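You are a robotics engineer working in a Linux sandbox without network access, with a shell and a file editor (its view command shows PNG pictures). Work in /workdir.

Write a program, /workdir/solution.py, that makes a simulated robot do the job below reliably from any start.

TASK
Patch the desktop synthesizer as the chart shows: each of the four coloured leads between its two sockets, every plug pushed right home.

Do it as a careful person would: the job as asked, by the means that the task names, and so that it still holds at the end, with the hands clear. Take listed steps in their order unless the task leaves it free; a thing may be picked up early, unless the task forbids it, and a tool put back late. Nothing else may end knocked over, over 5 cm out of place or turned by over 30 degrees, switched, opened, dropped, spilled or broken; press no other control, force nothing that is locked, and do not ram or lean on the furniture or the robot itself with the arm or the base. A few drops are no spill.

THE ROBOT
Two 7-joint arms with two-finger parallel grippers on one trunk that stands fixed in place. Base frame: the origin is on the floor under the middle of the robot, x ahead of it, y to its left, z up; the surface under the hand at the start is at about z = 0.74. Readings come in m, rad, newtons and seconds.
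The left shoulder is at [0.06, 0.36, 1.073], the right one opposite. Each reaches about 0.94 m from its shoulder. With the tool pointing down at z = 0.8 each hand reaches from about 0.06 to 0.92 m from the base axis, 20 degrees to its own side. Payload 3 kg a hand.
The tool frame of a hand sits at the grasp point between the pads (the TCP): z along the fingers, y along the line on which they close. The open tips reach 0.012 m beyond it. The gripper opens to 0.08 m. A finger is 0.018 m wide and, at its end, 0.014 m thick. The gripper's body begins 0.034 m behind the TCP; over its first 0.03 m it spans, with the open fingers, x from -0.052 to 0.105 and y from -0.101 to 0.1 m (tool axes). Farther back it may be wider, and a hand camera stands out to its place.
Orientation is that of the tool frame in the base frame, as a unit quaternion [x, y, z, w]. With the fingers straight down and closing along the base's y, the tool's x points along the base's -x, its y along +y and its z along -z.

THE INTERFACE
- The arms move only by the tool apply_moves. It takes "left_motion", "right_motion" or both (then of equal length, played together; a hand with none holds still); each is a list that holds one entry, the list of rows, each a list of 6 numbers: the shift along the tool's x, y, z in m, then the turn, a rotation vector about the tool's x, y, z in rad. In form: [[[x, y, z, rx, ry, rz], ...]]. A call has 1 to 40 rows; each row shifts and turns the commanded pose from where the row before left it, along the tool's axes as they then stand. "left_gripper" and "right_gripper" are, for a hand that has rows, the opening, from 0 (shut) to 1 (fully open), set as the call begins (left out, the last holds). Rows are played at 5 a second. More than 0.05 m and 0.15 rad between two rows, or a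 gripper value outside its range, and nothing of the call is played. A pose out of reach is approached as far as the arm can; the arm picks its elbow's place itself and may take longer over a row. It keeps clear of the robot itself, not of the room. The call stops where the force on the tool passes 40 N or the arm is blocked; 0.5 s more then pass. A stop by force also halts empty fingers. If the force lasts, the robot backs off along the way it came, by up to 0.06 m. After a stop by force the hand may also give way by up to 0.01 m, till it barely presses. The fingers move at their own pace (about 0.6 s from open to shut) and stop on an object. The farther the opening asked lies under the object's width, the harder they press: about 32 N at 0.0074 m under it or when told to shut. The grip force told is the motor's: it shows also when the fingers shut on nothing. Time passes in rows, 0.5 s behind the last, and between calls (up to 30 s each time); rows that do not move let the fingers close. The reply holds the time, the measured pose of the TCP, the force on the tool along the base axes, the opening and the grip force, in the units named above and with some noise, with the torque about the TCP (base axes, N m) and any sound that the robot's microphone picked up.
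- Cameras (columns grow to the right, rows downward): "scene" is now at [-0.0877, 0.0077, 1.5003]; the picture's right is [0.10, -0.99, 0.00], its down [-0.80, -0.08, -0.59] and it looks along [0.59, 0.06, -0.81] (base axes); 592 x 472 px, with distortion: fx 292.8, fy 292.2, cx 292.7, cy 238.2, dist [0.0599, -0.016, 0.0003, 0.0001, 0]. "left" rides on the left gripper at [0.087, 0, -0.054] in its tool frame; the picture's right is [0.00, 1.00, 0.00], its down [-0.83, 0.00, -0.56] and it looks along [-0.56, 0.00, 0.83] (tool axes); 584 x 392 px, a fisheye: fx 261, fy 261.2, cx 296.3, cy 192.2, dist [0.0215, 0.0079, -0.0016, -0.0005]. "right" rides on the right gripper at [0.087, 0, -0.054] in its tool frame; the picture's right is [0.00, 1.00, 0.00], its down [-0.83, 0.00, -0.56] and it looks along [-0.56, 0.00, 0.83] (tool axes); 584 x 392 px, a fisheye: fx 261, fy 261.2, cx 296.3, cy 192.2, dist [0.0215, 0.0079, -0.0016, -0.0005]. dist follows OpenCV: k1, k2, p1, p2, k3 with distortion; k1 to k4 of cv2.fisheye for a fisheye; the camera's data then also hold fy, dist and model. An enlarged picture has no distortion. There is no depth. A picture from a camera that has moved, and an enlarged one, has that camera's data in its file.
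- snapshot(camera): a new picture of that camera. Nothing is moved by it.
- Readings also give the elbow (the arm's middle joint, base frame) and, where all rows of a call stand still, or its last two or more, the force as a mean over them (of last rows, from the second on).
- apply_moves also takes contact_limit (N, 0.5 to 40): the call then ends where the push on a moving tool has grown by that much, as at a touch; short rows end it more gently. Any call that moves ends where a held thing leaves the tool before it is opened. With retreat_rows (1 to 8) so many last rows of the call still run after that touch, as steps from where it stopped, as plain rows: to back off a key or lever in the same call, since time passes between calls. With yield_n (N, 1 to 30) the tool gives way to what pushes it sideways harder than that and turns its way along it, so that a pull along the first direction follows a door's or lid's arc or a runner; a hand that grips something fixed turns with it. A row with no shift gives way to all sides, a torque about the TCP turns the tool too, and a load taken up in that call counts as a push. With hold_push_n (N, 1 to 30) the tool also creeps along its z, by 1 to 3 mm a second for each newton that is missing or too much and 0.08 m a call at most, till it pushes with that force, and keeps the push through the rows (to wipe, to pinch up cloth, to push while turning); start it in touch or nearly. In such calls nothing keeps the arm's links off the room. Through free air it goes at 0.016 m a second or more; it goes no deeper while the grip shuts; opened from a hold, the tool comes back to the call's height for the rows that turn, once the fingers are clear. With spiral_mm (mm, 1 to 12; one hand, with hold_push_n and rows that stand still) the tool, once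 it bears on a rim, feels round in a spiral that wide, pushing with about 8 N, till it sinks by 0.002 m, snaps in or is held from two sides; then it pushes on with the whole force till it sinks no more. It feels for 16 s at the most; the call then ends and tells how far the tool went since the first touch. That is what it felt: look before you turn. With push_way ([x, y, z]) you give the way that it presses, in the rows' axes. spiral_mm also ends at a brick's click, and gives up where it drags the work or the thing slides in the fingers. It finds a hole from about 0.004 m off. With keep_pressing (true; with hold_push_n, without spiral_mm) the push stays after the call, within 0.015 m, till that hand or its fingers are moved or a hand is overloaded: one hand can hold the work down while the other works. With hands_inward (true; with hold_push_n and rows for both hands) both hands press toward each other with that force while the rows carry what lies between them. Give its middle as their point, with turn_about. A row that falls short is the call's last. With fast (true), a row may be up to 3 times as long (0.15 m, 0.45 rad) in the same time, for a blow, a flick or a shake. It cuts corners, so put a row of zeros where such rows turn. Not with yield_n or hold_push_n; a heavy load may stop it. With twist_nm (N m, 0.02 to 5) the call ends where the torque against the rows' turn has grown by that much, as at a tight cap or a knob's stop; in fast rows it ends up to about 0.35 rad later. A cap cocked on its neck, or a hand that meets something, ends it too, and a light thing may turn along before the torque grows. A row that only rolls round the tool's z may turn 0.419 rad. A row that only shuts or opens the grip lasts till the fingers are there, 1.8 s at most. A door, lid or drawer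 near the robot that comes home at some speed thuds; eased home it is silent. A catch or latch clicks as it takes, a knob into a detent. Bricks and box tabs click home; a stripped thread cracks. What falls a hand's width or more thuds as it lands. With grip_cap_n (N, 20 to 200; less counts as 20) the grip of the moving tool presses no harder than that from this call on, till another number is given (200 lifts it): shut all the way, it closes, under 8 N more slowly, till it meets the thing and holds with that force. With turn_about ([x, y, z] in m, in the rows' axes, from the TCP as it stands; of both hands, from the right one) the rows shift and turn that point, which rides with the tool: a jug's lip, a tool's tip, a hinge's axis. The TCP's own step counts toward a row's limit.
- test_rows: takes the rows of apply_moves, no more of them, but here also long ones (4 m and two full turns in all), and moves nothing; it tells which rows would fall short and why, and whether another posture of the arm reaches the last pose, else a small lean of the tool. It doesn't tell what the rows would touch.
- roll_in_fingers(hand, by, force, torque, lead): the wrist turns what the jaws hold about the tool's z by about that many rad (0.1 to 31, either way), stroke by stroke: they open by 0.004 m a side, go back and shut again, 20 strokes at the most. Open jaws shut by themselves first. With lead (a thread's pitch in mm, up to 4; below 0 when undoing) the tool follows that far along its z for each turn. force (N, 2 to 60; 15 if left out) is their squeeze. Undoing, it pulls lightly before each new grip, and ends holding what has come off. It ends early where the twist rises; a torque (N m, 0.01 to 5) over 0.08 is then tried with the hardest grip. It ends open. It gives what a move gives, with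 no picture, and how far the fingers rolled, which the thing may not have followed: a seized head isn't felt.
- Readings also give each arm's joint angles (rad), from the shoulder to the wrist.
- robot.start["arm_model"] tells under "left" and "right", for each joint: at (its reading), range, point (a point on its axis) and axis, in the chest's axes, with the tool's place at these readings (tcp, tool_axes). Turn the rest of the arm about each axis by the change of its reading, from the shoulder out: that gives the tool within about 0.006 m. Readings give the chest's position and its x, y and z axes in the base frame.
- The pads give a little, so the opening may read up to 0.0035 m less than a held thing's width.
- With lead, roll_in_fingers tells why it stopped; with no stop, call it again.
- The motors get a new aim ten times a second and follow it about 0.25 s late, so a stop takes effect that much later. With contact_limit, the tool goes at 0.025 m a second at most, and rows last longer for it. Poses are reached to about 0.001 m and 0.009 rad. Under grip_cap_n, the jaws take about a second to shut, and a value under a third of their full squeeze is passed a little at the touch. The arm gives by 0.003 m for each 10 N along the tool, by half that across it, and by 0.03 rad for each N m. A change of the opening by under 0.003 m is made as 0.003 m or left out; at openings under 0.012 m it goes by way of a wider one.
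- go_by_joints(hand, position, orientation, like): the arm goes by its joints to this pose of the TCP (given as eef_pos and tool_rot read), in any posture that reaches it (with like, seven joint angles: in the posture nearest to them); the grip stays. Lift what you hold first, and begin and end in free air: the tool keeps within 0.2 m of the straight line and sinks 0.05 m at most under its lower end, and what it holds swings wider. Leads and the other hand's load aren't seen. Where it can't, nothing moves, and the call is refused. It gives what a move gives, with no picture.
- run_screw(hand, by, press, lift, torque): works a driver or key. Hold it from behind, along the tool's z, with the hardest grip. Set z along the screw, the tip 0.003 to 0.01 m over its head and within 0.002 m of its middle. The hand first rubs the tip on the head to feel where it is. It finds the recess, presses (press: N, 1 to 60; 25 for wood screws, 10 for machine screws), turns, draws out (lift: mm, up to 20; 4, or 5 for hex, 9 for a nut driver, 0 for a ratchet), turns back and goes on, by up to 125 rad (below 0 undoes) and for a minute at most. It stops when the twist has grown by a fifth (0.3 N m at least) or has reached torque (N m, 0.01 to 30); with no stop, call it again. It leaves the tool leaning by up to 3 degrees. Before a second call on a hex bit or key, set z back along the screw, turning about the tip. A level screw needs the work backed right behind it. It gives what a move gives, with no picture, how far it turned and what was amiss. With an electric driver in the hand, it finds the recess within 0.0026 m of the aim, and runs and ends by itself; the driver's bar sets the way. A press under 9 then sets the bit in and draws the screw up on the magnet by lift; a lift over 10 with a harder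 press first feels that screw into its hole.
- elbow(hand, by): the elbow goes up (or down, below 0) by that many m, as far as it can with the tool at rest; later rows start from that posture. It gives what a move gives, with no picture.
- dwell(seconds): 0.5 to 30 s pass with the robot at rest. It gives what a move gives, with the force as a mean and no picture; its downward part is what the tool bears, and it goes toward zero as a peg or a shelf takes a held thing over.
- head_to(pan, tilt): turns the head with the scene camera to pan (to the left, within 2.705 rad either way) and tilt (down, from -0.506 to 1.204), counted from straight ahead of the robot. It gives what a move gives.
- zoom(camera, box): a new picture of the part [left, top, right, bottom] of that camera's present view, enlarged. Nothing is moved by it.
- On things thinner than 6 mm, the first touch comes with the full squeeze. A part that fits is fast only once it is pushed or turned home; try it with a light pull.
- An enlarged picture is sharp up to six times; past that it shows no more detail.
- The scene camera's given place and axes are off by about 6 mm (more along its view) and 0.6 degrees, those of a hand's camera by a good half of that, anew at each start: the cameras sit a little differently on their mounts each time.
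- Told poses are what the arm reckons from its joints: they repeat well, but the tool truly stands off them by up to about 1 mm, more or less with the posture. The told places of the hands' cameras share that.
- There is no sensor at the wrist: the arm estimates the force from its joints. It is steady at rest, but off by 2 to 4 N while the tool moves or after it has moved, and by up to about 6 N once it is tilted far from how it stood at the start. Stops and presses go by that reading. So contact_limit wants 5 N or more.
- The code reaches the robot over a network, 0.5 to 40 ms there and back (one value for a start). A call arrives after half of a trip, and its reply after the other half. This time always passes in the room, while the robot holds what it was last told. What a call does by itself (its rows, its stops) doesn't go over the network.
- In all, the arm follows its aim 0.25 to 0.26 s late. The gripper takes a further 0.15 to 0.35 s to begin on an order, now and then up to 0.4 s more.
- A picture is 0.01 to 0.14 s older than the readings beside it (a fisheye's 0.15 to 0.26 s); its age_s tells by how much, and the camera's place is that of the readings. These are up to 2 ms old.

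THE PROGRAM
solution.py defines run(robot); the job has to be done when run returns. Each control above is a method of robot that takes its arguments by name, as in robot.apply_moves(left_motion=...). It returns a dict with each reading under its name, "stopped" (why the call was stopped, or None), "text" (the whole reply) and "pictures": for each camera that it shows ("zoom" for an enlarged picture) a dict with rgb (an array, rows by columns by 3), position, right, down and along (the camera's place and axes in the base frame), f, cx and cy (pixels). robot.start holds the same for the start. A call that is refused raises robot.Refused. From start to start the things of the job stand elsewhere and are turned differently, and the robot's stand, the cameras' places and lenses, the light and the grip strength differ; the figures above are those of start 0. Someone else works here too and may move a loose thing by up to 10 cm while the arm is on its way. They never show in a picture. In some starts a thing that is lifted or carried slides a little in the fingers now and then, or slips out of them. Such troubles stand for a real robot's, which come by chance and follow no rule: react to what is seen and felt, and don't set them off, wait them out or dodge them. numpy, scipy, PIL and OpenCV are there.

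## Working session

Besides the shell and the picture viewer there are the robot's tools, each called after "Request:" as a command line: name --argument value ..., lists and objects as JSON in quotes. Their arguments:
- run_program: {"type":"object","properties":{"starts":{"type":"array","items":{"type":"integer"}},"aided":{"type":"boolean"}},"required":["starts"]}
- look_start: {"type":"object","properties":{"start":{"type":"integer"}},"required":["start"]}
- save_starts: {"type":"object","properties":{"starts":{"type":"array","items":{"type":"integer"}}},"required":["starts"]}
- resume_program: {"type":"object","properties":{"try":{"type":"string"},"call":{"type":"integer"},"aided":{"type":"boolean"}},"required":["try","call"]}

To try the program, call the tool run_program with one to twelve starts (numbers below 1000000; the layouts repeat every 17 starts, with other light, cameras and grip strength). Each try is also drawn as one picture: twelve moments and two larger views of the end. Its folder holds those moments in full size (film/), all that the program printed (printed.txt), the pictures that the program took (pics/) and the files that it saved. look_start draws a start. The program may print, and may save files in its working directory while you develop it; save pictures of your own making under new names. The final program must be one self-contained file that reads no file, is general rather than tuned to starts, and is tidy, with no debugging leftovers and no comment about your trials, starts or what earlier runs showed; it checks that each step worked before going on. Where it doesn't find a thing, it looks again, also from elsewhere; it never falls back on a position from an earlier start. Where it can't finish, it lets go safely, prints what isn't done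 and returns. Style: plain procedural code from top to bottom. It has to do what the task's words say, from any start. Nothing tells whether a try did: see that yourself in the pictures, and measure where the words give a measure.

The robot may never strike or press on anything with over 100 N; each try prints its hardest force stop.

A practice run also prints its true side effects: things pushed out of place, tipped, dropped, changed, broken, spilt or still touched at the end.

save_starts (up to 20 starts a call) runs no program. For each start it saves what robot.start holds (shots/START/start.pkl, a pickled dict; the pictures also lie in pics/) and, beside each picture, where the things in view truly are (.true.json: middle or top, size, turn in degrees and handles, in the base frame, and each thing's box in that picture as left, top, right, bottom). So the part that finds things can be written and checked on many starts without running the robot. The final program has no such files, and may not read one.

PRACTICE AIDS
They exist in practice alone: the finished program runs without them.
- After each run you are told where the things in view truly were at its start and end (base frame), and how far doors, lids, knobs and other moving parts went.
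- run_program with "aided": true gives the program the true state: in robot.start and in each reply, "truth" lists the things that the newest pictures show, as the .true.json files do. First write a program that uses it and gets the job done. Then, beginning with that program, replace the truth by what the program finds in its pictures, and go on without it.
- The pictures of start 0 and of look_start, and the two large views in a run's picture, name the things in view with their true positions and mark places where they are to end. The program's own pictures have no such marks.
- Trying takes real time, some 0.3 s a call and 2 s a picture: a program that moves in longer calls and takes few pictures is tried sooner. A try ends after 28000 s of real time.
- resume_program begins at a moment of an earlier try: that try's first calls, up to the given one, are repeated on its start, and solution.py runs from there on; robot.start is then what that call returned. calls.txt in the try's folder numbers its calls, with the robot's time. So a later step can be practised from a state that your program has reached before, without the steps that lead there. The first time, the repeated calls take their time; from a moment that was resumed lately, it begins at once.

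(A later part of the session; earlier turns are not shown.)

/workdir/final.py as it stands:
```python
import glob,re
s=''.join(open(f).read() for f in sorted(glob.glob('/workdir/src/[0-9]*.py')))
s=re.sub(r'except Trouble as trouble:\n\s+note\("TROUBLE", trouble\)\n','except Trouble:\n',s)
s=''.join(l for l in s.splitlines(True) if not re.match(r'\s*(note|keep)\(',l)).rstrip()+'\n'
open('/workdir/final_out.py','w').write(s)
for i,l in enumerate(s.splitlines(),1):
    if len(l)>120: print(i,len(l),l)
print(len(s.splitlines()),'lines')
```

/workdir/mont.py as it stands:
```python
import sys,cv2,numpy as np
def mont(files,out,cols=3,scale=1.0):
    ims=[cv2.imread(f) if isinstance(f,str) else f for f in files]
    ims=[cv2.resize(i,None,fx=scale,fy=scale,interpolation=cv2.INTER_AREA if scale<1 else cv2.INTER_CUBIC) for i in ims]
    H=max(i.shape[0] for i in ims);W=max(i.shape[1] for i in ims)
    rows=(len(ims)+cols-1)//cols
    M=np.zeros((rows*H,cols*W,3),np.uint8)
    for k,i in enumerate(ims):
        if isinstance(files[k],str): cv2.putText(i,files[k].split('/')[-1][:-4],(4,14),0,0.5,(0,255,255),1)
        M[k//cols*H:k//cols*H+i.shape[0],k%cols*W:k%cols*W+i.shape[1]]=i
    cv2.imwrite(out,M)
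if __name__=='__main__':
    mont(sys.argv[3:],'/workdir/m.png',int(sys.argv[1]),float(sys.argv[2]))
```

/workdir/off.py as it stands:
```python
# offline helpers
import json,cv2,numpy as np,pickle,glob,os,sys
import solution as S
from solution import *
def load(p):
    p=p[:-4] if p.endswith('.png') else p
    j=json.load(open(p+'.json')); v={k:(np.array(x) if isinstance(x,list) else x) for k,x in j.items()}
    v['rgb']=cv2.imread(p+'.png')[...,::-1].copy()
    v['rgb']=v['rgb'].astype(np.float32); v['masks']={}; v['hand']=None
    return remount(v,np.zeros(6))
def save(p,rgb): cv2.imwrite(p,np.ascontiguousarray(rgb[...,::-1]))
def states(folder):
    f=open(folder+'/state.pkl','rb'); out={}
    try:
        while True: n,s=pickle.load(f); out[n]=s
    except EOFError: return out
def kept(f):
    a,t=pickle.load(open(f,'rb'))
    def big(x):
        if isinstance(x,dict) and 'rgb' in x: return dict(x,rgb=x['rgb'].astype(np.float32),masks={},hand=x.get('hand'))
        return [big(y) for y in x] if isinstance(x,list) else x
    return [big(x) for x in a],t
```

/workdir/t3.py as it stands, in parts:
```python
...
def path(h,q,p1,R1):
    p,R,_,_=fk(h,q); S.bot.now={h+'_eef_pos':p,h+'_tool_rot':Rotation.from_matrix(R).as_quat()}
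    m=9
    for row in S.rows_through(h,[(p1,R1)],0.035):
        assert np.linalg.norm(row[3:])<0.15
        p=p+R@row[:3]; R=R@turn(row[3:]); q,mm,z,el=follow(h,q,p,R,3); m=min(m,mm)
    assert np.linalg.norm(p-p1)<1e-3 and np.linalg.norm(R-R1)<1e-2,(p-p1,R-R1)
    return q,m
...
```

```bash
cd /workdir; cp -r src src_v9; grep -H -E "CAUGHT|TROUBLE|real time|pushed False|looked over set\(\{|cord |touched" runs/044_*/log.txt | cut -c1-170; echo; grep -E "blue|pushed|looked" runs/044_start99/log.txt | awk '!(/standing/ && $NF+0<0.3)' | cut -c1-150; echo; grep -h "at pin" runs/044_*/log.txt | awk '{print $4}' | sort -n | tail -8; grep -h "stopped" runs/044_*/trace.txt | sed -E 's/.*stopped/stopped/; s/row [0-9]+//' | cut -c1-100 | sort | uniq -c
```

```text
runs/044_start110/log.txt:[218] cord [ 0.25 -7.    0.  ] [ 0.888 -0.46  -0.   ] 12
runs/044_start110/log.txt:[406] real time 1302.202
runs/044_start116/log.txt:[394] real time 1278.935
runs/044_start33/log.txt:[356] real time 999.401
runs/044_start36/log.txt:[141] pushed False [  1.051  -0.038 -11.632] [-1.5, 0.7, 0.1]
runs/044_start36/log.txt:[355] real time 1017.163
runs/044_start37/log.txt:[289] pushed False [ -0.327   0.516 -15.138] [1.3, 1.7, -1.8]
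runs/044_start37/log.txt:[356] real time 1001.991
runs/044_start40/log.txt:[347] real time 988.559
runs/044_start43/log.txt:[248] TROUBLE the plug slipped out of the left hand
runs/044_start43/log.txt:[337] pushed False [ -0.433   0.355 -12.497] [-0.2, 1.0, 0.2]
runs/044_start43/log.txt:[422] real time 1146.499
runs/044_start47/log.txt:[365] real time 1061.343
runs/044_start93/log.txt:[181] TROUBLE the plug slipped out of the left hand
runs/044_start93/log.txt:[237] cord [1.118 3.941 0.   ] [ 0.156  0.988 -0.   ] 102
runs/044_start93/log.txt:[305] cord [-8.608  5.864  0.   ] [-0.68   0.734  0.   ] 88
runs/044_start93/log.txt:[513] cord [ 0.401 -9.471  0.   ] [ 0.19  -0.982 -0.   ] 86
runs/044_start93/log.txt:[524] cord [ 1.905 -8.027  0.   ] [ 0.248 -0.969 -0.   ] 111
runs/044_start93/log.txt:[535] cord [ 1.592 -7.961  0.   ] [ 0.228 -0.974 -0.   ] 114
runs/044_start93/log.txt:[588] real time 1786.943
runs/044_start99/log.txt:[220] cord [-0.882 -6.529  0.   ] [ 0.913 -0.407 -0.   ] 17
runs/044_start99/log.txt:[233] cord [-1.125 -5.125  0.   ] [ 0.89  -0.455 -0.   ] 12
runs/044_start99/log.txt:[246] cord [-1.636 -6.409  0.   ] [ 0.893 -0.45  -0.   ] 11
runs/044_start99/log.txt:[423] real time 1352.168

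[50] standing blue [-0.    2.25 -1.  ] 0.018 0.804
[50] standing blue [-0.5   2.   -0.75] 0.018 0.882
[58] racks {'red': [10, 12], 'blue': [14, 16], 'yellow': [13], 'green': [15, 17]}
[85] pushed True [ -1.688  -0.893 -30.496] [0.5, 1.9, 28.9]
[175] pushed True [  0.966   0.085 -31.995] [-1.8, 0.9, 30.0]
[194] pushed True [  2.314   0.744 -32.283] [-1.4, -0.1, 29.2]
[207] standing blue [-0.5   2.25 -2.  ] 0.018 0.984
[207] plan blue FILTER OUT left (0.262, 0.262, 0.018)
[251] pushed True [  1.285  -0.958 -29.223] [0.5, 1.6, 29.8]
[255] standing blue [ 0.    0.   -0.25] 0.053 0.63
[280] pushed True [  0.255   0.632 -31.488] [-2.8, 0.0, 29.3]
[312] pushed True [  0.364  -0.052 -31.527] [-0.4, 2.9, 28.9]
[325] standing blue [ 0.884  1.47  -1.75 ] -0.855 0.921
[325] plan blue AMP IN left (0.253, 0.175, -0.855)
[343] pushed True [  1.379  -1.002 -31.225] [0.4, 1.0, 28.8]
[347] standing blue [0. 0. 0.] -0.227 0.687
[374] pushed True [  0.995   0.165 -31.034] [-1.1, -0.7, 29.5]
[399] standing blue [-0.249  2.978  0.5  ] 0.035 0.863
[419] standing blue [0.19  0.726 0.75 ] -0.262 0.878
[419] looked over set()

124
124
149
153
168
172
173
196
      1 stopped in  (left hand): the force on the tool changed by as much as was asked; the commanded pose n
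      2 stopped in  (left hand): the force on the tool passed its limit at 40 N (the readings are from after
      2 stopped in  (left hand): the held thing left the tool; the commanded pose is now the measured one
      5 stopped in  (right hand): the force on the tool changed by as much as was asked; the commanded pose 
      1 stopped in  (right hand): the force on the tool passed its limit at 40 N (the readings are from afte
```

View /workdir/runs/044_start99/film.png

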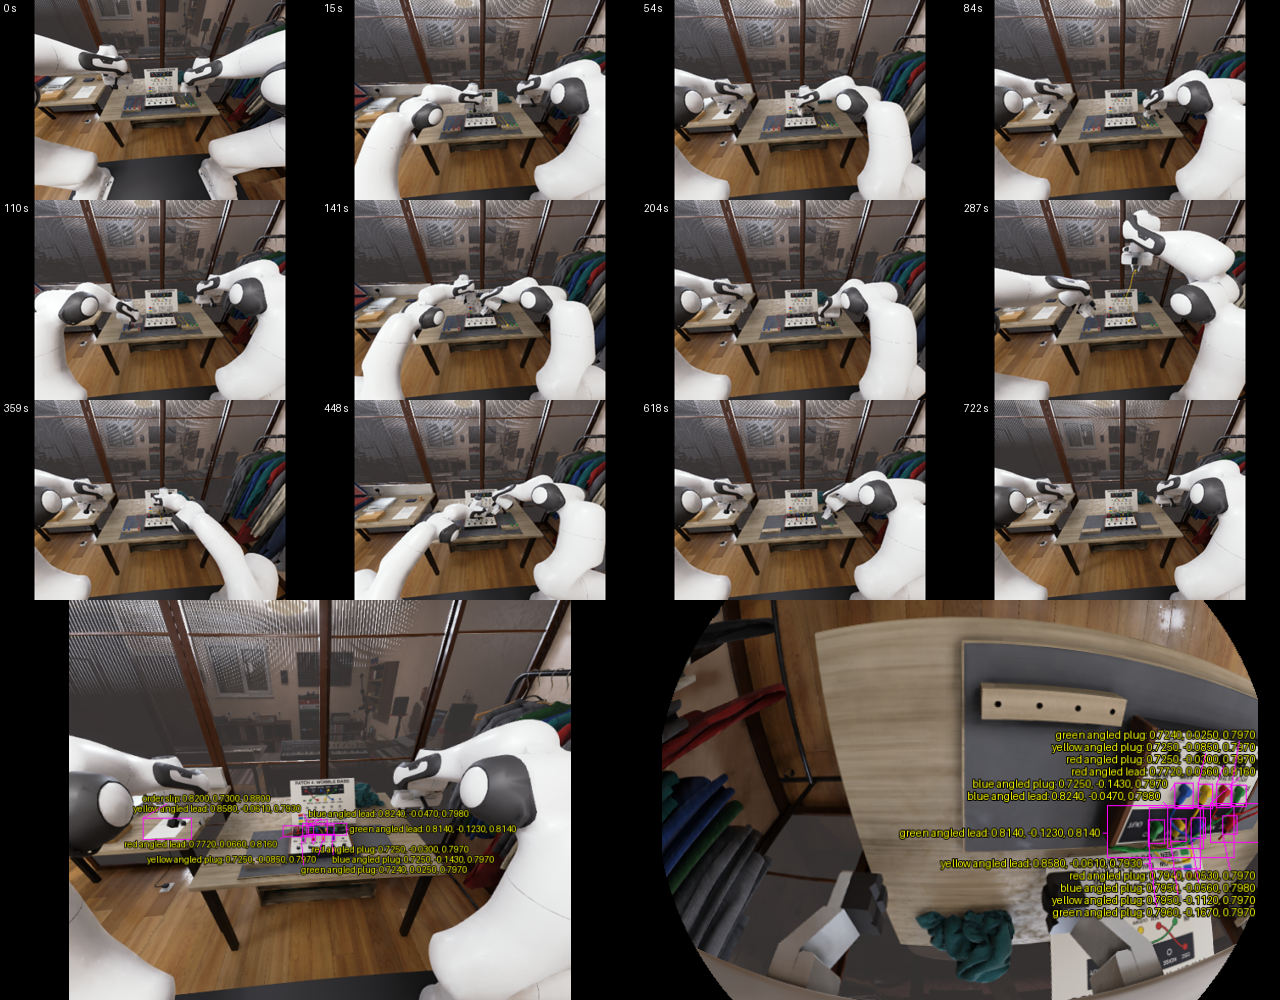

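```bash
cd /workdir && python3 - <<'E'
from off import *
from mont import mont
ims=[]
fs=['k220_side','k233_side','k246_side','k255_seated']+[os.path.basename(f)[:-4] for f in glob.glob('runs/044_start99/k*_last.pkl')]
for t in fs:
    a,truth=pickle.load(open(f'runs/044_start99/{t}.pkl','rb'))
    for x in a:
        for y in (x if isinstance(x,list) else [x]):
            if isinstance(y,dict) and 'rgb' in y:
                im=y['rgb'][...,::-1].copy(); cv2.putText(im,t,(4,24),0,0.8,(0,255,255),2); ims.append(im)
mont(ims,'m.png',4,0.8)
E
awk '($1>=218 && $1<=256)' runs/044_start99/trace.txt | grep -v -E 'dwell|zoom|snapshot' | sed -E "s/ q=\[[^]]*\]//; s/'push_way': \[[^]]*\]//" | cut -c1-220; ls runs/044_start99/pics | tail -70 | grep png | tr '\n' ' '
```

```text
221 left n=1 {} -> t=416.8 [0.7712, -0.058, 0.8617] F=[1.2, 1.3, 0.1] T=[-0.15, 0.19, -0.19] gap=0.0149  
222 left n=11 {'contact_limit': 7} -> t=419.1 [0.7956, -0.0642, 0.8501] F=[1.4, 1.4, -1.5] T=[-0.31, 0.18, -0.01] gap=0.0149  
223 left n=3 {'contact_limit': 7} -> t=419.8 [0.7962, -0.064, 0.8501] F=[0.7, 0.6, -0.3] T=[-0.22, 0.13, -0.02] gap=0.0149  
224 left n=3 {'contact_limit': 7} -> t=420.6 [0.7961, -0.063, 0.8504] F=[-0.2, -0.1, -2.1] T=[-0.17, -0.1, -0.1] gap=0.0149  
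225 left n=3 {} -> t=421.7 [0.7925, -0.0627, 0.8755] F=[-0.1, -0.3, -1.4] T=[0.02, -0.12, 0.02] gap=0.0149  
226 left n=2 {'contact_limit': 10} -> t=423.0 [0.7824, -0.0557, 0.8627] F=[-0.2, -2.3, -1.4] T=[0.05, -0.05, 0.03] gap=0.0149  
229 right n=1 {'right_gripper': 0.75} -> t=424.9 [0.7109, -0.208, 0.9272] F=[0.0, -0.9, -1.8] T=[0.22, -0.06, -0.04] gap=0.0596  
234 left n=1 {} -> t=428.2 [0.7713, -0.0555, 0.8618] F=[0.8, -0.7, -2.3] T=[-0.12, 0.14, 0.02] gap=0.0149  
235 left n=11 {'contact_limit': 7} -> t=430.9 [0.7959, -0.0654, 0.8508] F=[0.8, -0.9, -1.6] T=[-0.04, 0.14, 0.0] gap=0.0149  
236 left n=3 {'contact_limit': 7} -> t=431.9 [0.7959, -0.0654, 0.8509] F=[0.9, -0.9, -1.6] T=[-0.04, 0.15, -0.01] gap=0.0149  
237 left n=3 {'contact_limit': 7} -> t=432.6 [0.7959, -0.0654, 0.8509] F=[0.9, -0.9, -1.6] T=[-0.04, 0.15, 0.0] gap=0.0149  
238 left n=3 {} -> t=433.7 [0.7939, -0.0636, 0.8762] F=[0.0, -0.2, -2.5] T=[-0.1, 0.0, -0.1] gap=0.0149  
239 left n=2 {'contact_limit': 10} -> t=435.0 [0.7816, -0.0574, 0.8625] F=[0.6, -0.4, -3.1] T=[-0.12, 0.02, 0.05] gap=0.0149  
242 right n=1 {'right_gripper': 0.75} -> t=437.0 [0.711, -0.2081, 0.927] F=[0.4, -0.5, -2.1] T=[0.2, 0.03, -0.11] gap=0.0596  
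247 left n=1 {'contact_limit': 10} -> t=440.4 [0.7807, -0.0562, 0.8542] F=[0.9, -0.1, -1.2] T=[-0.22, 0.07, -0.07] gap=0.0148  
248 left n=1 {'contact_limit': 10} -> t=441.1 [0.7815, -0.0563, 0.8528] F=[0.7, -1.7, -1.4] T=[0.02, 0.05, -0.09] gap=0.0148  
249 left n=1 {'contact_limit': 10} -> t=441.9 [0.7814, -0.0571, 0.8534] F=[1.8, -1.2, -1.7] T=[0.05, 0.21, -0.17] gap=0.0148  
250 left n=7 {'contact_limit': 7} -> t=443.8 [0.7817, -0.0561, 0.8407] F=[1.7, -0.6, 0.4] T=[-0.06, 0.24, -0.08] gap=0.0148  
251 left n=14 {'hold_push_n': 30, , 'yield_n': 3} -> t=447.1 [0.7813, -0.0565, 0.8203] F=[0.5, 1.6, 29.8] T=[-0.2, 0.22, -0.15] gap=0.0148 ['heard: snap'] 
252 left n=4 {'hold_push_n': 5, } -> t=448.5 [0.7811, -0.0564, 0.8203] F=[11.7, -6.6, 4.8] T=[-0.41, 0.12, -0.11] gap=0.0148  
253 left n=7 {'left_gripper': 0.42500000000000004} -> t=450.4 [0.7782, -0.0536, 0.861] F=[-0.3, -0.6, -0.7] T=[-0.33, -0.1, -0.12] gap=0.0338  
256 left n=5 {'contact_limit': 7} -> t=458.3 [0.7179, -0.0191, 0.9997] F=[0.0, -1.1, -0.9] T=[-0.11, 0.26, 0.06] gap=0.0338  
329_zoom.png 332_zoom.png 343_left.png 346_zoom.png 348_zoom.png 357_zoom.png 364_zoom.png 367_zoom.png 376_left.png 379_zoom.png 381_zoom.png 390_zoom.png 397_zoom.png 400_zoom.png 408_right.png 411_zoom.png 413_zoom.png 423_zoom.png 429_zoom.png 431_zoom.png 433_zoom.png 435_zoom.png 438_zoom.png 440_zoom.png 443_zoom.png 445_zoom.png 450_zoom.png 452_zoom.png 454_zoom.png 456_zoom.png 459_zoom.png 461_zoom.png 463_zoom.png 465_zoom.png 469_zoom.png 
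```

View /workdir/m.png

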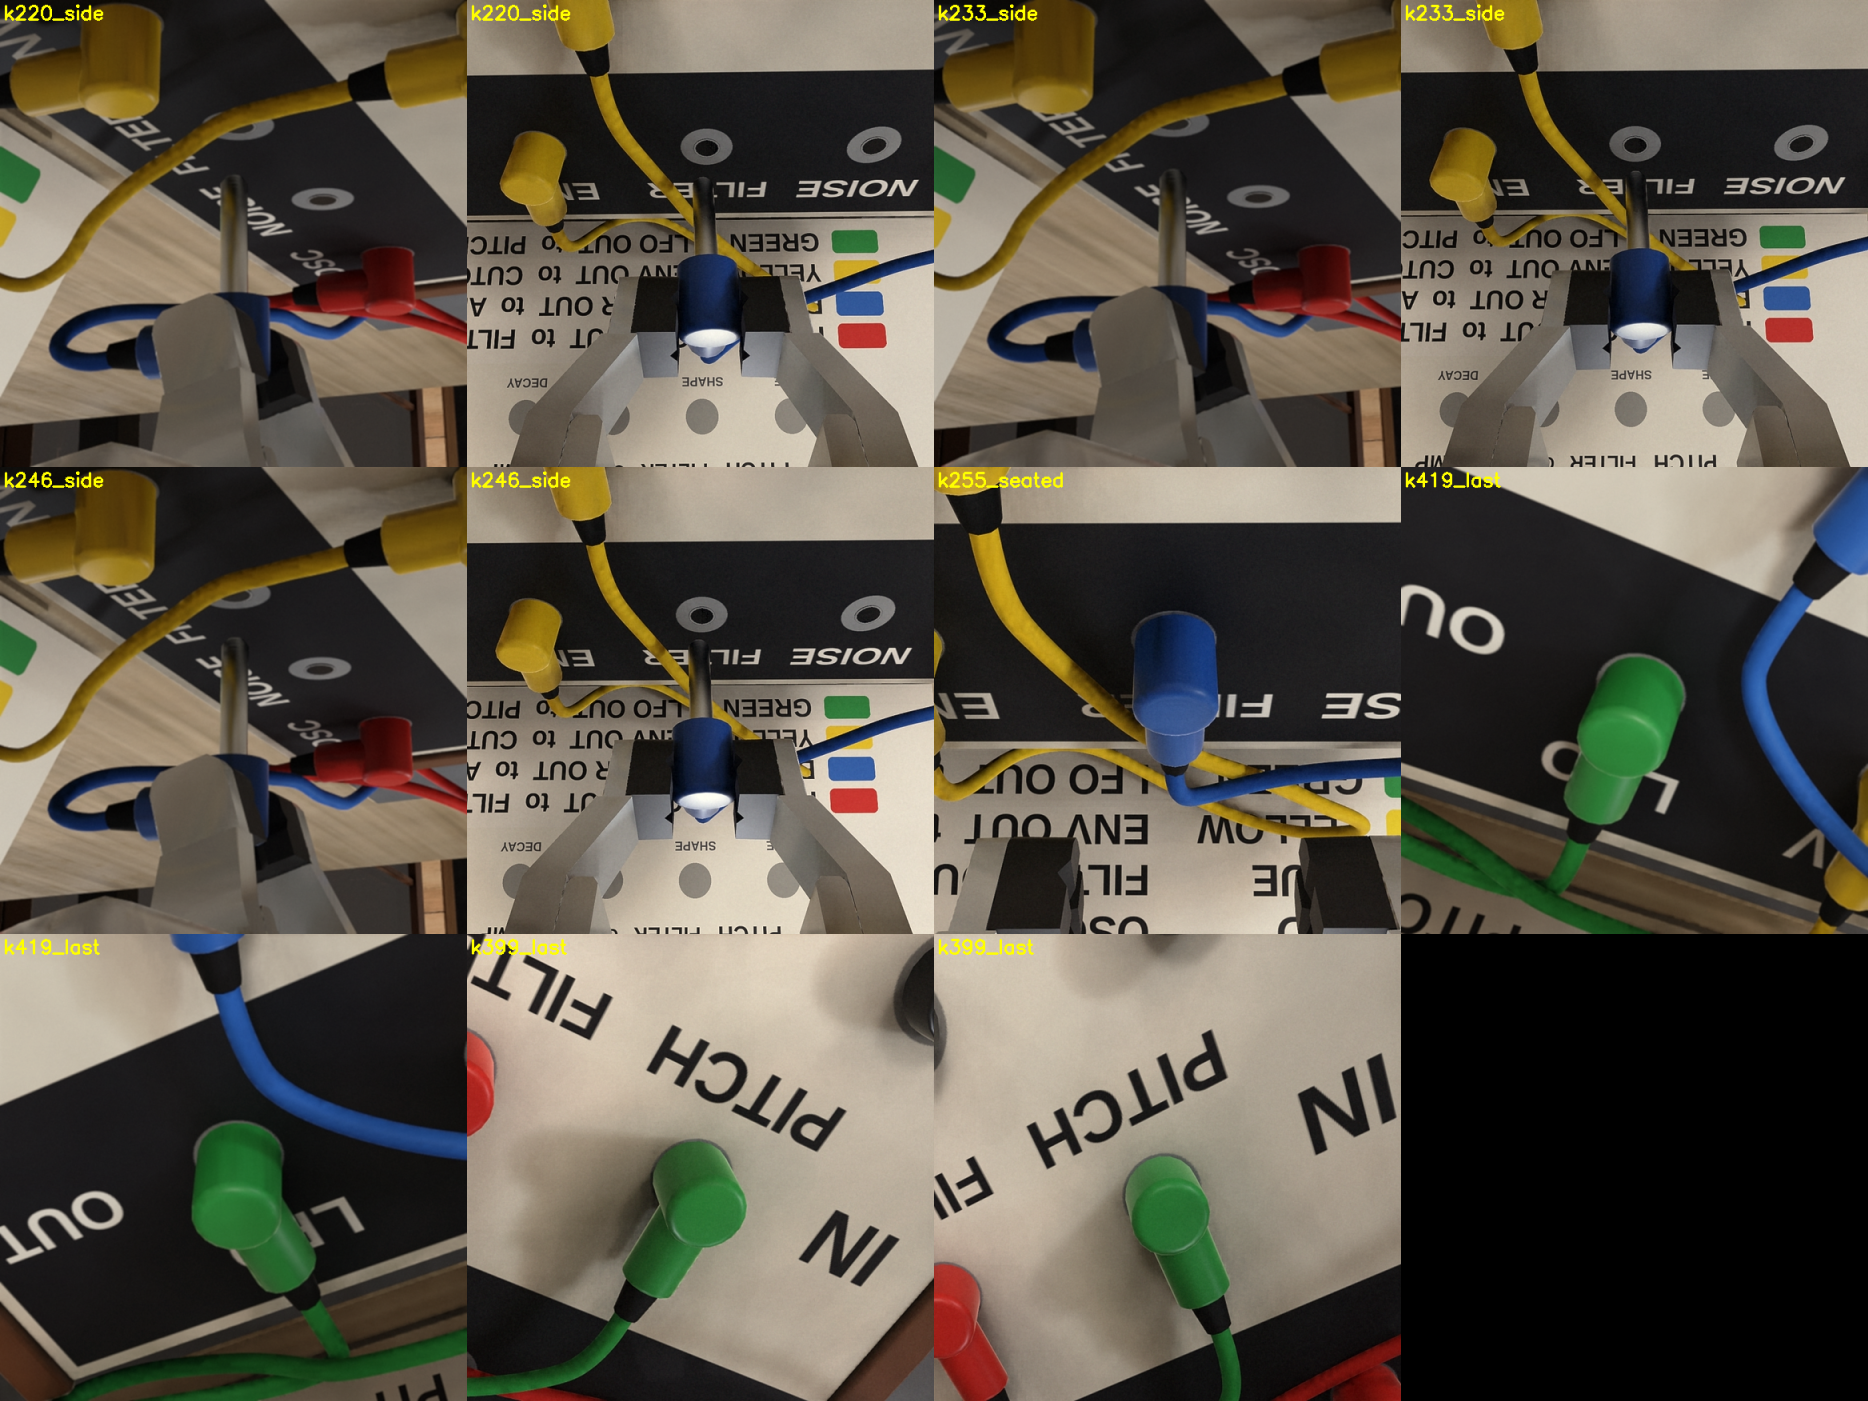

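```bash
cd /workdir && python3 final.py && wc -l final_out.py && sed -n 1,420p final_out.py
```

```text
1392 lines
1392 final_out.py
"""Patch the desktop synthesizer as its chart shows."""
from contextlib import suppress
from types import SimpleNamespace

import cv2
import numpy as np
from scipy import ndimage
from scipy.optimize import least_squares
from scipy.spatial.transform import Rotation

# The patching board, in its own frame: u away from the player, v to the left, heights from the floor (m).
DESK_Z, MAT_Z, RACK_Z, PANEL_Z, CHEEK_Z = 0.740, 0.7514, 0.7855, 0.8026, 0.8055
NAMES = ["OSC OUT", "NOISE OUT", "FILTER OUT", "ENV OUT", "LFO OUT",
         "PITCH IN", "FILTER IN", "CUTOFF IN", "AMP IN", "LEVEL IN"]
SOCKETS = np.array([[0.058, 0.124 - 0.055 * k, PANEL_Z] for k in range(5)]
                   + [[-0.012, 0.096 - 0.055 * k, PANEL_Z] for k in range(5)])
HOLES = np.array([[-0.110, side * (0.225 + 0.048 * k), RACK_Z] for k in range(4) for side in (1, -1)])
PLACES = np.vstack([SOCKETS, HOLES])
KNOBS = np.array([[-0.065, 0.06 * k, PANEL_Z] for k in range(-2, 3)])

# A plug, in its own frame: the origin on its top, z down the pin, the side arm and the cord along -x (m).
BODY_R, BODY_L, BEVEL, PLUG_L, PIN_R = 0.008, 0.018, 0.0012, 0.048, 0.0032
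ARM_R, ARM_Z, ARM_L, HEAD_Z = 0.006, 0.008, 0.023, 0.009
TIP_Z, HANG_L, HOME_SLACK = PLUG_L - HEAD_Z, 0.40, 0.002

# Hue (degrees), its tolerance and the least saturation of each lead.
COLOURS = {"red": (1, 10, 0.4), "blue": (221, 16, 0.3), "yellow": (45, 13, 0.62), "green": (118, 30, 0.3)}
PANEL_COLOUR = np.array([1.05, 1.0, 0.91])

# The robot.
SHOULDER = {"left": np.array([0.06, 0.36]), "right": np.array([0.06, -0.36])}
ASIDE = {"left": np.array([0.62, 0.48, 1.03]), "right": np.array([0.62, -0.48, 1.03])}
OTHER = {"left": "right", "right": "left"}
SIDE = {"left": 1, "right": -1}
DOWN = np.diag([-1.0, 1.0, -1.0])
UP = np.array([0.0, 0.0, 1.0])
FULL_GAP, GRIP_GAP, CLEAR_Z, FULL_STRETCH, WRIST_RANGE = 0.08, 0.034, 1.0, 0.796, (-3.5, 1.95)
EASY_POSTURE = [-0.2, 0.15, 0.0, 2.0, 0.0, 1.0, -0.2]
CAMERA_PLACE = np.array([0.087, 0.0, -0.054])
CAMERA_AXES = np.array([[0.0, -0.826, -0.563], [1.0, 0.0, 0.0], [0.0, -0.563, 0.826]])

bot = SimpleNamespace(robot=None, now=None, lens={}, mount={}, gains={}, rise={}, board=np.zeros(4),
                      mat=np.zeros(3), patch={}, standing={}, home=set(), dice=np.random.default_rng(0))


class Trouble(Exception):
    """A step did not work."""


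# ---------------------------------------------------------------- geometry

def turn(vector):
    return Rotation.from_rotvec(vector).as_matrix()


def turn_vector(rot):
    return Rotation.from_matrix(rot).as_rotvec()


def unit(vector):
    return vector / (np.linalg.norm(vector, axis=-1, keepdims=True) + 1e-12)


def wrap(angle):
    return (angle + np.pi) % (2 * np.pi) - np.pi


def steps(span, step):
    """Even steps from -span to span."""
    return np.arange(-round(span / step), round(span / step) + 1) * step


def spread(*axes):
    """Every combination of the values on the axes, one to a row."""
    return np.stack(np.meshgrid(*axes, indexing="ij"), -1).reshape(-1, len(axes))


def no_lower(point, height):
    return np.r_[point[:2], max(point[2], height)]


def pointing(yaw, lean=0.0):
    """The fingers down, the hand's camera looking along yaw, the finger tips leaning that way."""
    return turn([0, 0, yaw]) @ turn([0, -lean, 0]) @ DOWN


def heading(rot):
    """The yaw of a tool or plug frame, as pointing() takes it."""
    return np.arctan2(-rot[0, 1], rot[1, 1])


def on_board(points, board=None):
    """Board frame to base frame. A board's place is x, y, yaw and a small rise."""
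    x, y, yaw, rise = bot.board if board is None else board
    return np.asarray(points) @ turn([0, 0, yaw]).T + [x, y, rise]


def to_board(points):
    x, y, yaw, rise = bot.board
    return (np.asarray(points) - [x, y, rise]) @ turn([0, 0, yaw])


def on_mat(points):
    """Like on_board, for the mat and its racks: they stay where they are if the synthesizer slides."""
    return on_board(points, np.r_[bot.mat, bot.board[3]])


def foot_of(place):
    """The mouth of a socket or of a rack's hole."""
    return (on_board if place < len(SOCKETS) else on_mat)(PLACES[place])


def reach(hand, point):
    return np.linalg.norm(np.asarray(point)[..., :2] - SHOULDER[hand], axis=-1)


def to_wrist(hand, place, rot):
    """The way from the shoulder to the wrist."""
    return place - 0.19 * rot[:, 2] - np.r_[SHOULDER[hand], 1.073]


def bearing(hand, point):
    way = np.asarray(point)[:2] - SHOULDER[hand]
    return np.arctan2(way[1], way[0])


def wrist_angle(hand, place, rot):
    """The last joint's angle, roughly, with the tool at this pose and the elbow up."""
    x, y, _ = (0.6 * to_wrist(hand, place, rot) - 0.24 * UP) @ rot
    middle = np.mean(WRIST_RANGE)
    return middle + wrap(SIDE[hand] * np.arctan2(-y, -x) - middle)


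def reaches(hand, place, rot):
    return (np.linalg.norm(to_wrist(hand, place, rot)) < FULL_STRETCH
            and WRIST_RANGE[0] < wrist_angle(hand, place, rot) < WRIST_RANGE[1])


def within_reach(hand, place, limit):
    return place - np.r_[unit(place[:2] - SHOULDER[hand]) * max(0, reach(hand, place) - limit), 0]


def nearer_hand(point):
    return min(SIDE, key=lambda hand: reach(hand, point))


# ---------------------------------------------------------------- moving

def tool(hand):
    """The measured place and axes of a hand's tool."""
    return np.array(bot.now[hand + "_eef_pos"]), Rotation.from_quat(bot.now[hand + "_tool_rot"]).as_matrix()


def gap(hand):
    return bot.now[hand + "_finger_gap"]


def holds(hand):
    return 0.002 < gap(hand) < 0.02


def play(hand, rows, opening=None, **options):
    """Play rows with one hand; tells whether they all ran."""
    if opening is not None:
        options[hand + "_gripper"] = float(opening / FULL_GAP)
    for first in range(0, len(rows), 40):
        options[hand + "_motion"] = [np.asarray(rows[first:first + 40], float).tolist()]
        bot.now = bot.robot.apply_moves(**options)
        if bot.now["stopped"]:
            return False
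    return True


def rows_through(hand, poses, step, count=None):
    """Rows that lead from where the tool is through the poses in straight lines."""
    place, rot = tool(hand)
    rows = []
    for goal, goal_rot in poses:
        sine = np.cross(rot[:, 2], goal_rot[:, 2])
        tilt = unit(sine) * np.arctan2(np.linalg.norm(sine), rot[:, 2] @ goal_rot[:, 2])
        first, last = wrist_angle(hand, place, rot), wrist_angle(hand, goal, goal_rot)
        tilted = wrist_angle(hand, goal, turn(tilt) @ rot)
        roll = SIDE[hand] * (first + wrap(tilted - first) - last)
        needed = max(1, np.linalg.norm(goal - place) / step, np.hypot(roll, np.linalg.norm(tilt)) / 0.11)
        shares = np.linspace(0, 1, (count or int(np.ceil(needed))) + 1)
        rots = [turn(tilt * share) @ rot @ turn(roll * share * UP) for share in shares]
        rows += [np.r_[(goal - place) @ before * shares[1], turn_vector(before.T @ after)]
                 for before, after in zip(rots, rots[1:])]
        place, rot = goal, goal_rot
    return rows


def travel(hand, poses, step=0.035, opening=None, within=0.003, **options):
    """Go through the poses and end near the last; tells whether the tool got there."""
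    goal, goal_rot = poses[-1]
    for _ in range(3):
        if not play(hand, rows_through(hand, poses, step), opening, **options):
            return False
        place, rot = tool(hand)
        off, askew = np.linalg.norm(goal - place), np.linalg.norm(turn_vector(rot.T @ goal_rot))
        if off < within and askew < max(0.015, 8 * within):
            break
        poses = poses[-1:]
    return off < max(within, 0.003) and askew < 0.04


def go(hand, place, rot, **options):
    return travel(hand, [(np.asarray(place, float), rot)], **options)


def go_together(poses):
    """Both hands at once, each to its pose."""
    bot.now = bot.robot.apply_moves(**{hand + "_motion": [np.array(rows_through(hand, [pose], 0.035, 40)).tolist()]
                                       for hand, pose in poses.items()})


def shift(hand, way, **options):
    place, rot = tool(hand)
    return go(hand, place + way, rot, **options)


def fingers(hand, opening):
    play(hand, np.zeros((4, 6)), opening)


def push_down(hand, force, rows, **options):
    """Press straight down; tells whether something was heard to snap in."""
    play(hand, np.zeros((rows, 6)), hold_push_n=force, push_way=(-UP @ tool(hand)[1]).tolist(), **options)
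    return "snap" in bot.now["text"] or "click" in bot.now["text"]


def withdraw(hand):
    """Let go and rise straight up."""
    if bot.now[hand + "_ft_force"][2] > 10:
        push_down(hand, 5, rows=4)
    play(hand, np.outer([0.002, 0, 0, 0, 0.012, 0.016, 0.016], np.r_[UP @ tool(hand)[1], 0, 0, 0]), GRIP_GAP)


def get_clear(hand):
    """Rise out of the cords' reach. If one has caught on a finger, slacken it and slip out of it sideways."""
    place, rot = tool(hand)
    outward = np.copysign(0.16, rot[1, 1] * SIDE[hand]) * rot[:2, 1]
    for side in (0, 1, -1):
        goal = within_reach(hand, np.r_[place[:2] + side * outward, CLEAR_Z], 0.76)
        if place[2] > CLEAR_Z - 0.03 or play(hand, rows_through(hand, [(goal, rot)], 0.035), contact_limit=7):
            return
        go(hand, place, rot, opening=FULL_GAP, within=0.01)
        if not holds(OTHER[hand]):
            go(OTHER[hand], ASIDE[OTHER[hand]], DOWN, within=0.01)
    raise Trouble(f"a cord is caught on the {hand} hand")


def approach(hand, place, rot, opening=None):
    """Go over everything on the board to a pose."""
    here, here_rot = tool(hand)
    way = [(no_lower(here, 0.865), here_rot), (no_lower(place, 0.865), rot), (place, rot)]
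    if not travel(hand, way, opening=opening):
        raise Trouble(f"the {hand} hand did not get where it was sent")


def rest(hand):
    """Up and out to the hand's own side, with the elbow brought back up if it has wandered off."""
    if np.linalg.norm(tool(hand)[0] - ASIDE[hand]) > 0.01:
        get_clear(hand)
        go(hand, ASIDE[hand], DOWN, within=0.01)
        if abs(bot.now[hand + "_joint angles"][2]) > 0.4:
            with suppress(bot.robot.Refused):
                bot.now = bot.robot.go_by_joints(hand=hand, position=ASIDE[hand].tolist(), orientation=[0, 1, 0, 0],
                                                 like=EASY_POSTURE)


def use(hand):
    """Make room for a hand, and take the heights as its own camera measured them."""
    if not holds(OTHER[hand]):
        rest(OTHER[hand])
    bot.board[3] = bot.rise[hand]


# ---------------------------------------------------------------- cameras

def remount(view, mount):
    """The view with its camera shifted and turned on its mount."""
    axes = np.column_stack([view["right"], view["down"], view["along"]])
    return dict(view, eye=view["position"] + axes @ mount[:3], axes=axes @ turn(mount[3:]))


def settle():
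    """Pictures lag behind the readings, so the arms must have stood still for a moment."""
    bot.now = bot.robot.dwell(seconds=0.6)


def developed(camera, picture):
    """A picture with the camera's true place and true colours, and with the hand that it shows."""
    rgb = (picture["rgb"] * bot.gains[camera]).astype(np.float32)
    hand = None if camera == "scene" else (*tool(camera), gap(camera))
    return remount(dict(picture, rgb=rgb, hand=hand, masks={}), bot.mount[camera])


def snapshot(camera):
    settle()
    bot.lens[camera] = bot.robot.snapshot(camera=camera)["pictures"][camera]
    return developed(camera, bot.lens[camera])


def project(view, points):
    """Base frame to pixels."""
    x, y, z = np.moveaxis((np.asarray(points) - view["eye"]) @ view["axes"], -1, 0)
    if view.get("model") == "fisheye":
        off_axis = np.hypot(x, y) + 1e-12
        angle = np.arctan2(off_axis, z)
        scale = angle * np.polyval(np.r_[view["dist"][3::-1], 1], angle ** 2) / off_axis
    else:
        scale = 1 / np.maximum(z, 1e-3)
        if view.get("model") == "radial":
            square = np.minimum((x * x + y * y) * scale ** 2, 3.0)
            scale = scale * (1 + view["dist"][0] * square + view["dist"][1] * square ** 2)
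    return np.stack([view["cx"] + view["f"] * x * scale, view["cy"] + view.get("fy", view["f"]) * y * scale], -1)


def close_up(camera, point, radius):
    """An enlarged picture of what lies within radius of the point."""
    settle()
    view = bot.lens[camera]
    if camera != "scene":
        place, rot = tool(camera)
        view = dict(view, eye=place + rot @ CAMERA_PLACE, axes=rot @ CAMERA_AXES)
    else:
        view = remount(view, bot.mount[camera])
    size = np.array(view["rgb"].shape[1::-1])
    half = np.clip(view["f"] * radius / np.linalg.norm(point - view["eye"]), 45, size[1] / 2 - 1)
    middle = np.clip(project(view, point), half, size - half - 1)
    box = [int(edge) for edge in np.r_[middle - half, middle + half]]
    return developed(camera, bot.robot.zoom(camera=camera, box=box)["pictures"]["zoom"])


def sample(image, pixels):
    pixels = np.asarray(pixels, np.float32)
    return cv2.remap(image, pixels[..., 0], pixels[..., 1], cv2.INTER_LINEAR)


def grey(view):
    return view["rgb"].mean(axis=2)


def level_grid(middle, half_u, half_v, pitch, yaw=0.0):
    """Points of a level plane, rows along u and columns along v."""
    count_u, count_v = round(half_u / pitch), round(half_v / pitch)
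    u, v = np.mgrid[-count_u:count_u + 1, -count_v:count_v + 1] * pitch
    return np.stack([u, v, 0 * u], -1) @ turn([0, 0, yaw]).T + middle


def tint(rgb, colour):
    """How surely each pixel has a lead's colour, from 0 to 1."""
    hue, saturation, value = np.moveaxis(cv2.cvtColor(rgb, cv2.COLOR_RGB2HSV), -1, 0)
    middle, tolerance, least = COLOURS[colour]
    off = np.abs((hue - middle + 180) % 360 - 180)
    return (np.clip((tolerance - off) / 6 + 0.5, 0, 1) * np.clip((saturation - least) / 0.2 + 0.5, 0, 1)
            * np.clip((value - 12) / 16, 0, 1)).astype(np.float32)


def mask(view, colour):
    if colour not in view["masks"]:
        view["masks"][colour] = tint(cv2.GaussianBlur(view["rgb"], (0, 0), 0.7), colour)
    return view["masks"][colour]


def balance_white(camera, view):
    """Take the camera's colour cast out, by the bare part of the panel."""
    bare = on_board(level_grid([-0.025, 0, PANEL_Z], 0.02, 0.12, 0.004))
    colour = np.median(sample(view["rgb"], project(view, bare)), axis=(0, 1))
    bot.gains[camera] = bot.gains[camera] * PANEL_COLOUR * colour[1] / colour


# ---------------------------------------------------------------- finding the board

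def panel_pattern(pitch):
    """The synthesizer from above: a pale panel with a dark stripe and dark knobs."""
    u, v, _ = np.moveaxis(level_grid(np.zeros(3), 0.114, 0.18, pitch), -1, 0)
    pattern = np.where((abs(u) < 0.1) & (abs(v) < 0.16), 1.0, 0.3)
    pattern[(u > 0.028) & (u < 0.095) & (abs(v) < 0.155)] = 0.15
    for knob in KNOBS:
        pattern[np.hypot(u - knob[0], v - knob[1]) < 0.011] = 0.2
    return cv2.GaussianBlur(pattern.astype(np.float32), (0, 0), 1.0)


def match_panel(view, near, slack, swing):
    """The board's rough place within slack and swing of a guess, from one wide view; None if it doesn't show."""
    pitch, best = 0.003, (0.6, None)
    pattern, image = panel_pattern(pitch), grey(view)
    for yaw in near[2] + np.arange(-swing, swing, 0.0175):
        grid = level_grid([near[0], near[1], PANEL_Z], 0.114 + slack, 0.18 + slack, pitch, yaw)
        scores = cv2.matchTemplate(sample(image, project(view, grid)), pattern, cv2.TM_CCOEFF_NORMED)
        _, score, _, (column, row) = cv2.minMaxLoc(scores)
        if score > best[0]:
            x, y, _ = grid[row + pattern.shape[0] // 2, column + pattern.shape[1] // 2]
            best = (score, np.array([x, y, yaw, near[3]]))
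    return best[1]


def find_ring(view, socket, near, slack):
    """Where an empty socket's grey ring lies within slack of a point, or None."""
    pitch = 0.00025
    radius = np.linalg.norm(level_grid(np.zeros(3), 0.0115, 0.0115, pitch), axis=-1)
    pattern = np.select([radius < 0.0036, radius < 0.0088], [0.1, 0.55], 0.15 if socket < 5 else 0.85)
    pattern = cv2.GaussianBlur(pattern.astype(np.float32), (0, 0), 1.5)
    grid = level_grid(near, 0.0115 + slack, 0.0115 + slack, pitch)
    scores = cv2.matchTemplate(sample(grey(view), project(view, grid)), pattern, cv2.TM_CCOEFF_NORMED)
    _, score, _, (column, row) = cv2.minMaxLoc(scores)
    if score < 0.85 or not (0 < row < len(scores) - 1 and 0 < column < len(scores) - 1):
        return None
    before, after = scores[[row - 1, row], [column, column - 1]], scores[[row + 1, row], [column, column + 1]]
    fine = 0.5 * (before - after) / (before + after - 2 * score - 1e-9)
    return grid[row + len(pattern) // 2, column + len(pattern) // 2] + np.r_[fine * pitch, 0]


def sight_sockets(view, slack):
    """The empty sockets that show in a view: their numbers and their pixels."""
    rings = {k: find_ring(view, k, point, slack) for k, point in enumerate(on_board(SOCKETS))}
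    seen = [k for k, ring in rings.items() if ring is not None]
    return seen, np.array([project(view, rings[k]) for k in seen]).reshape(-1, 2)
```

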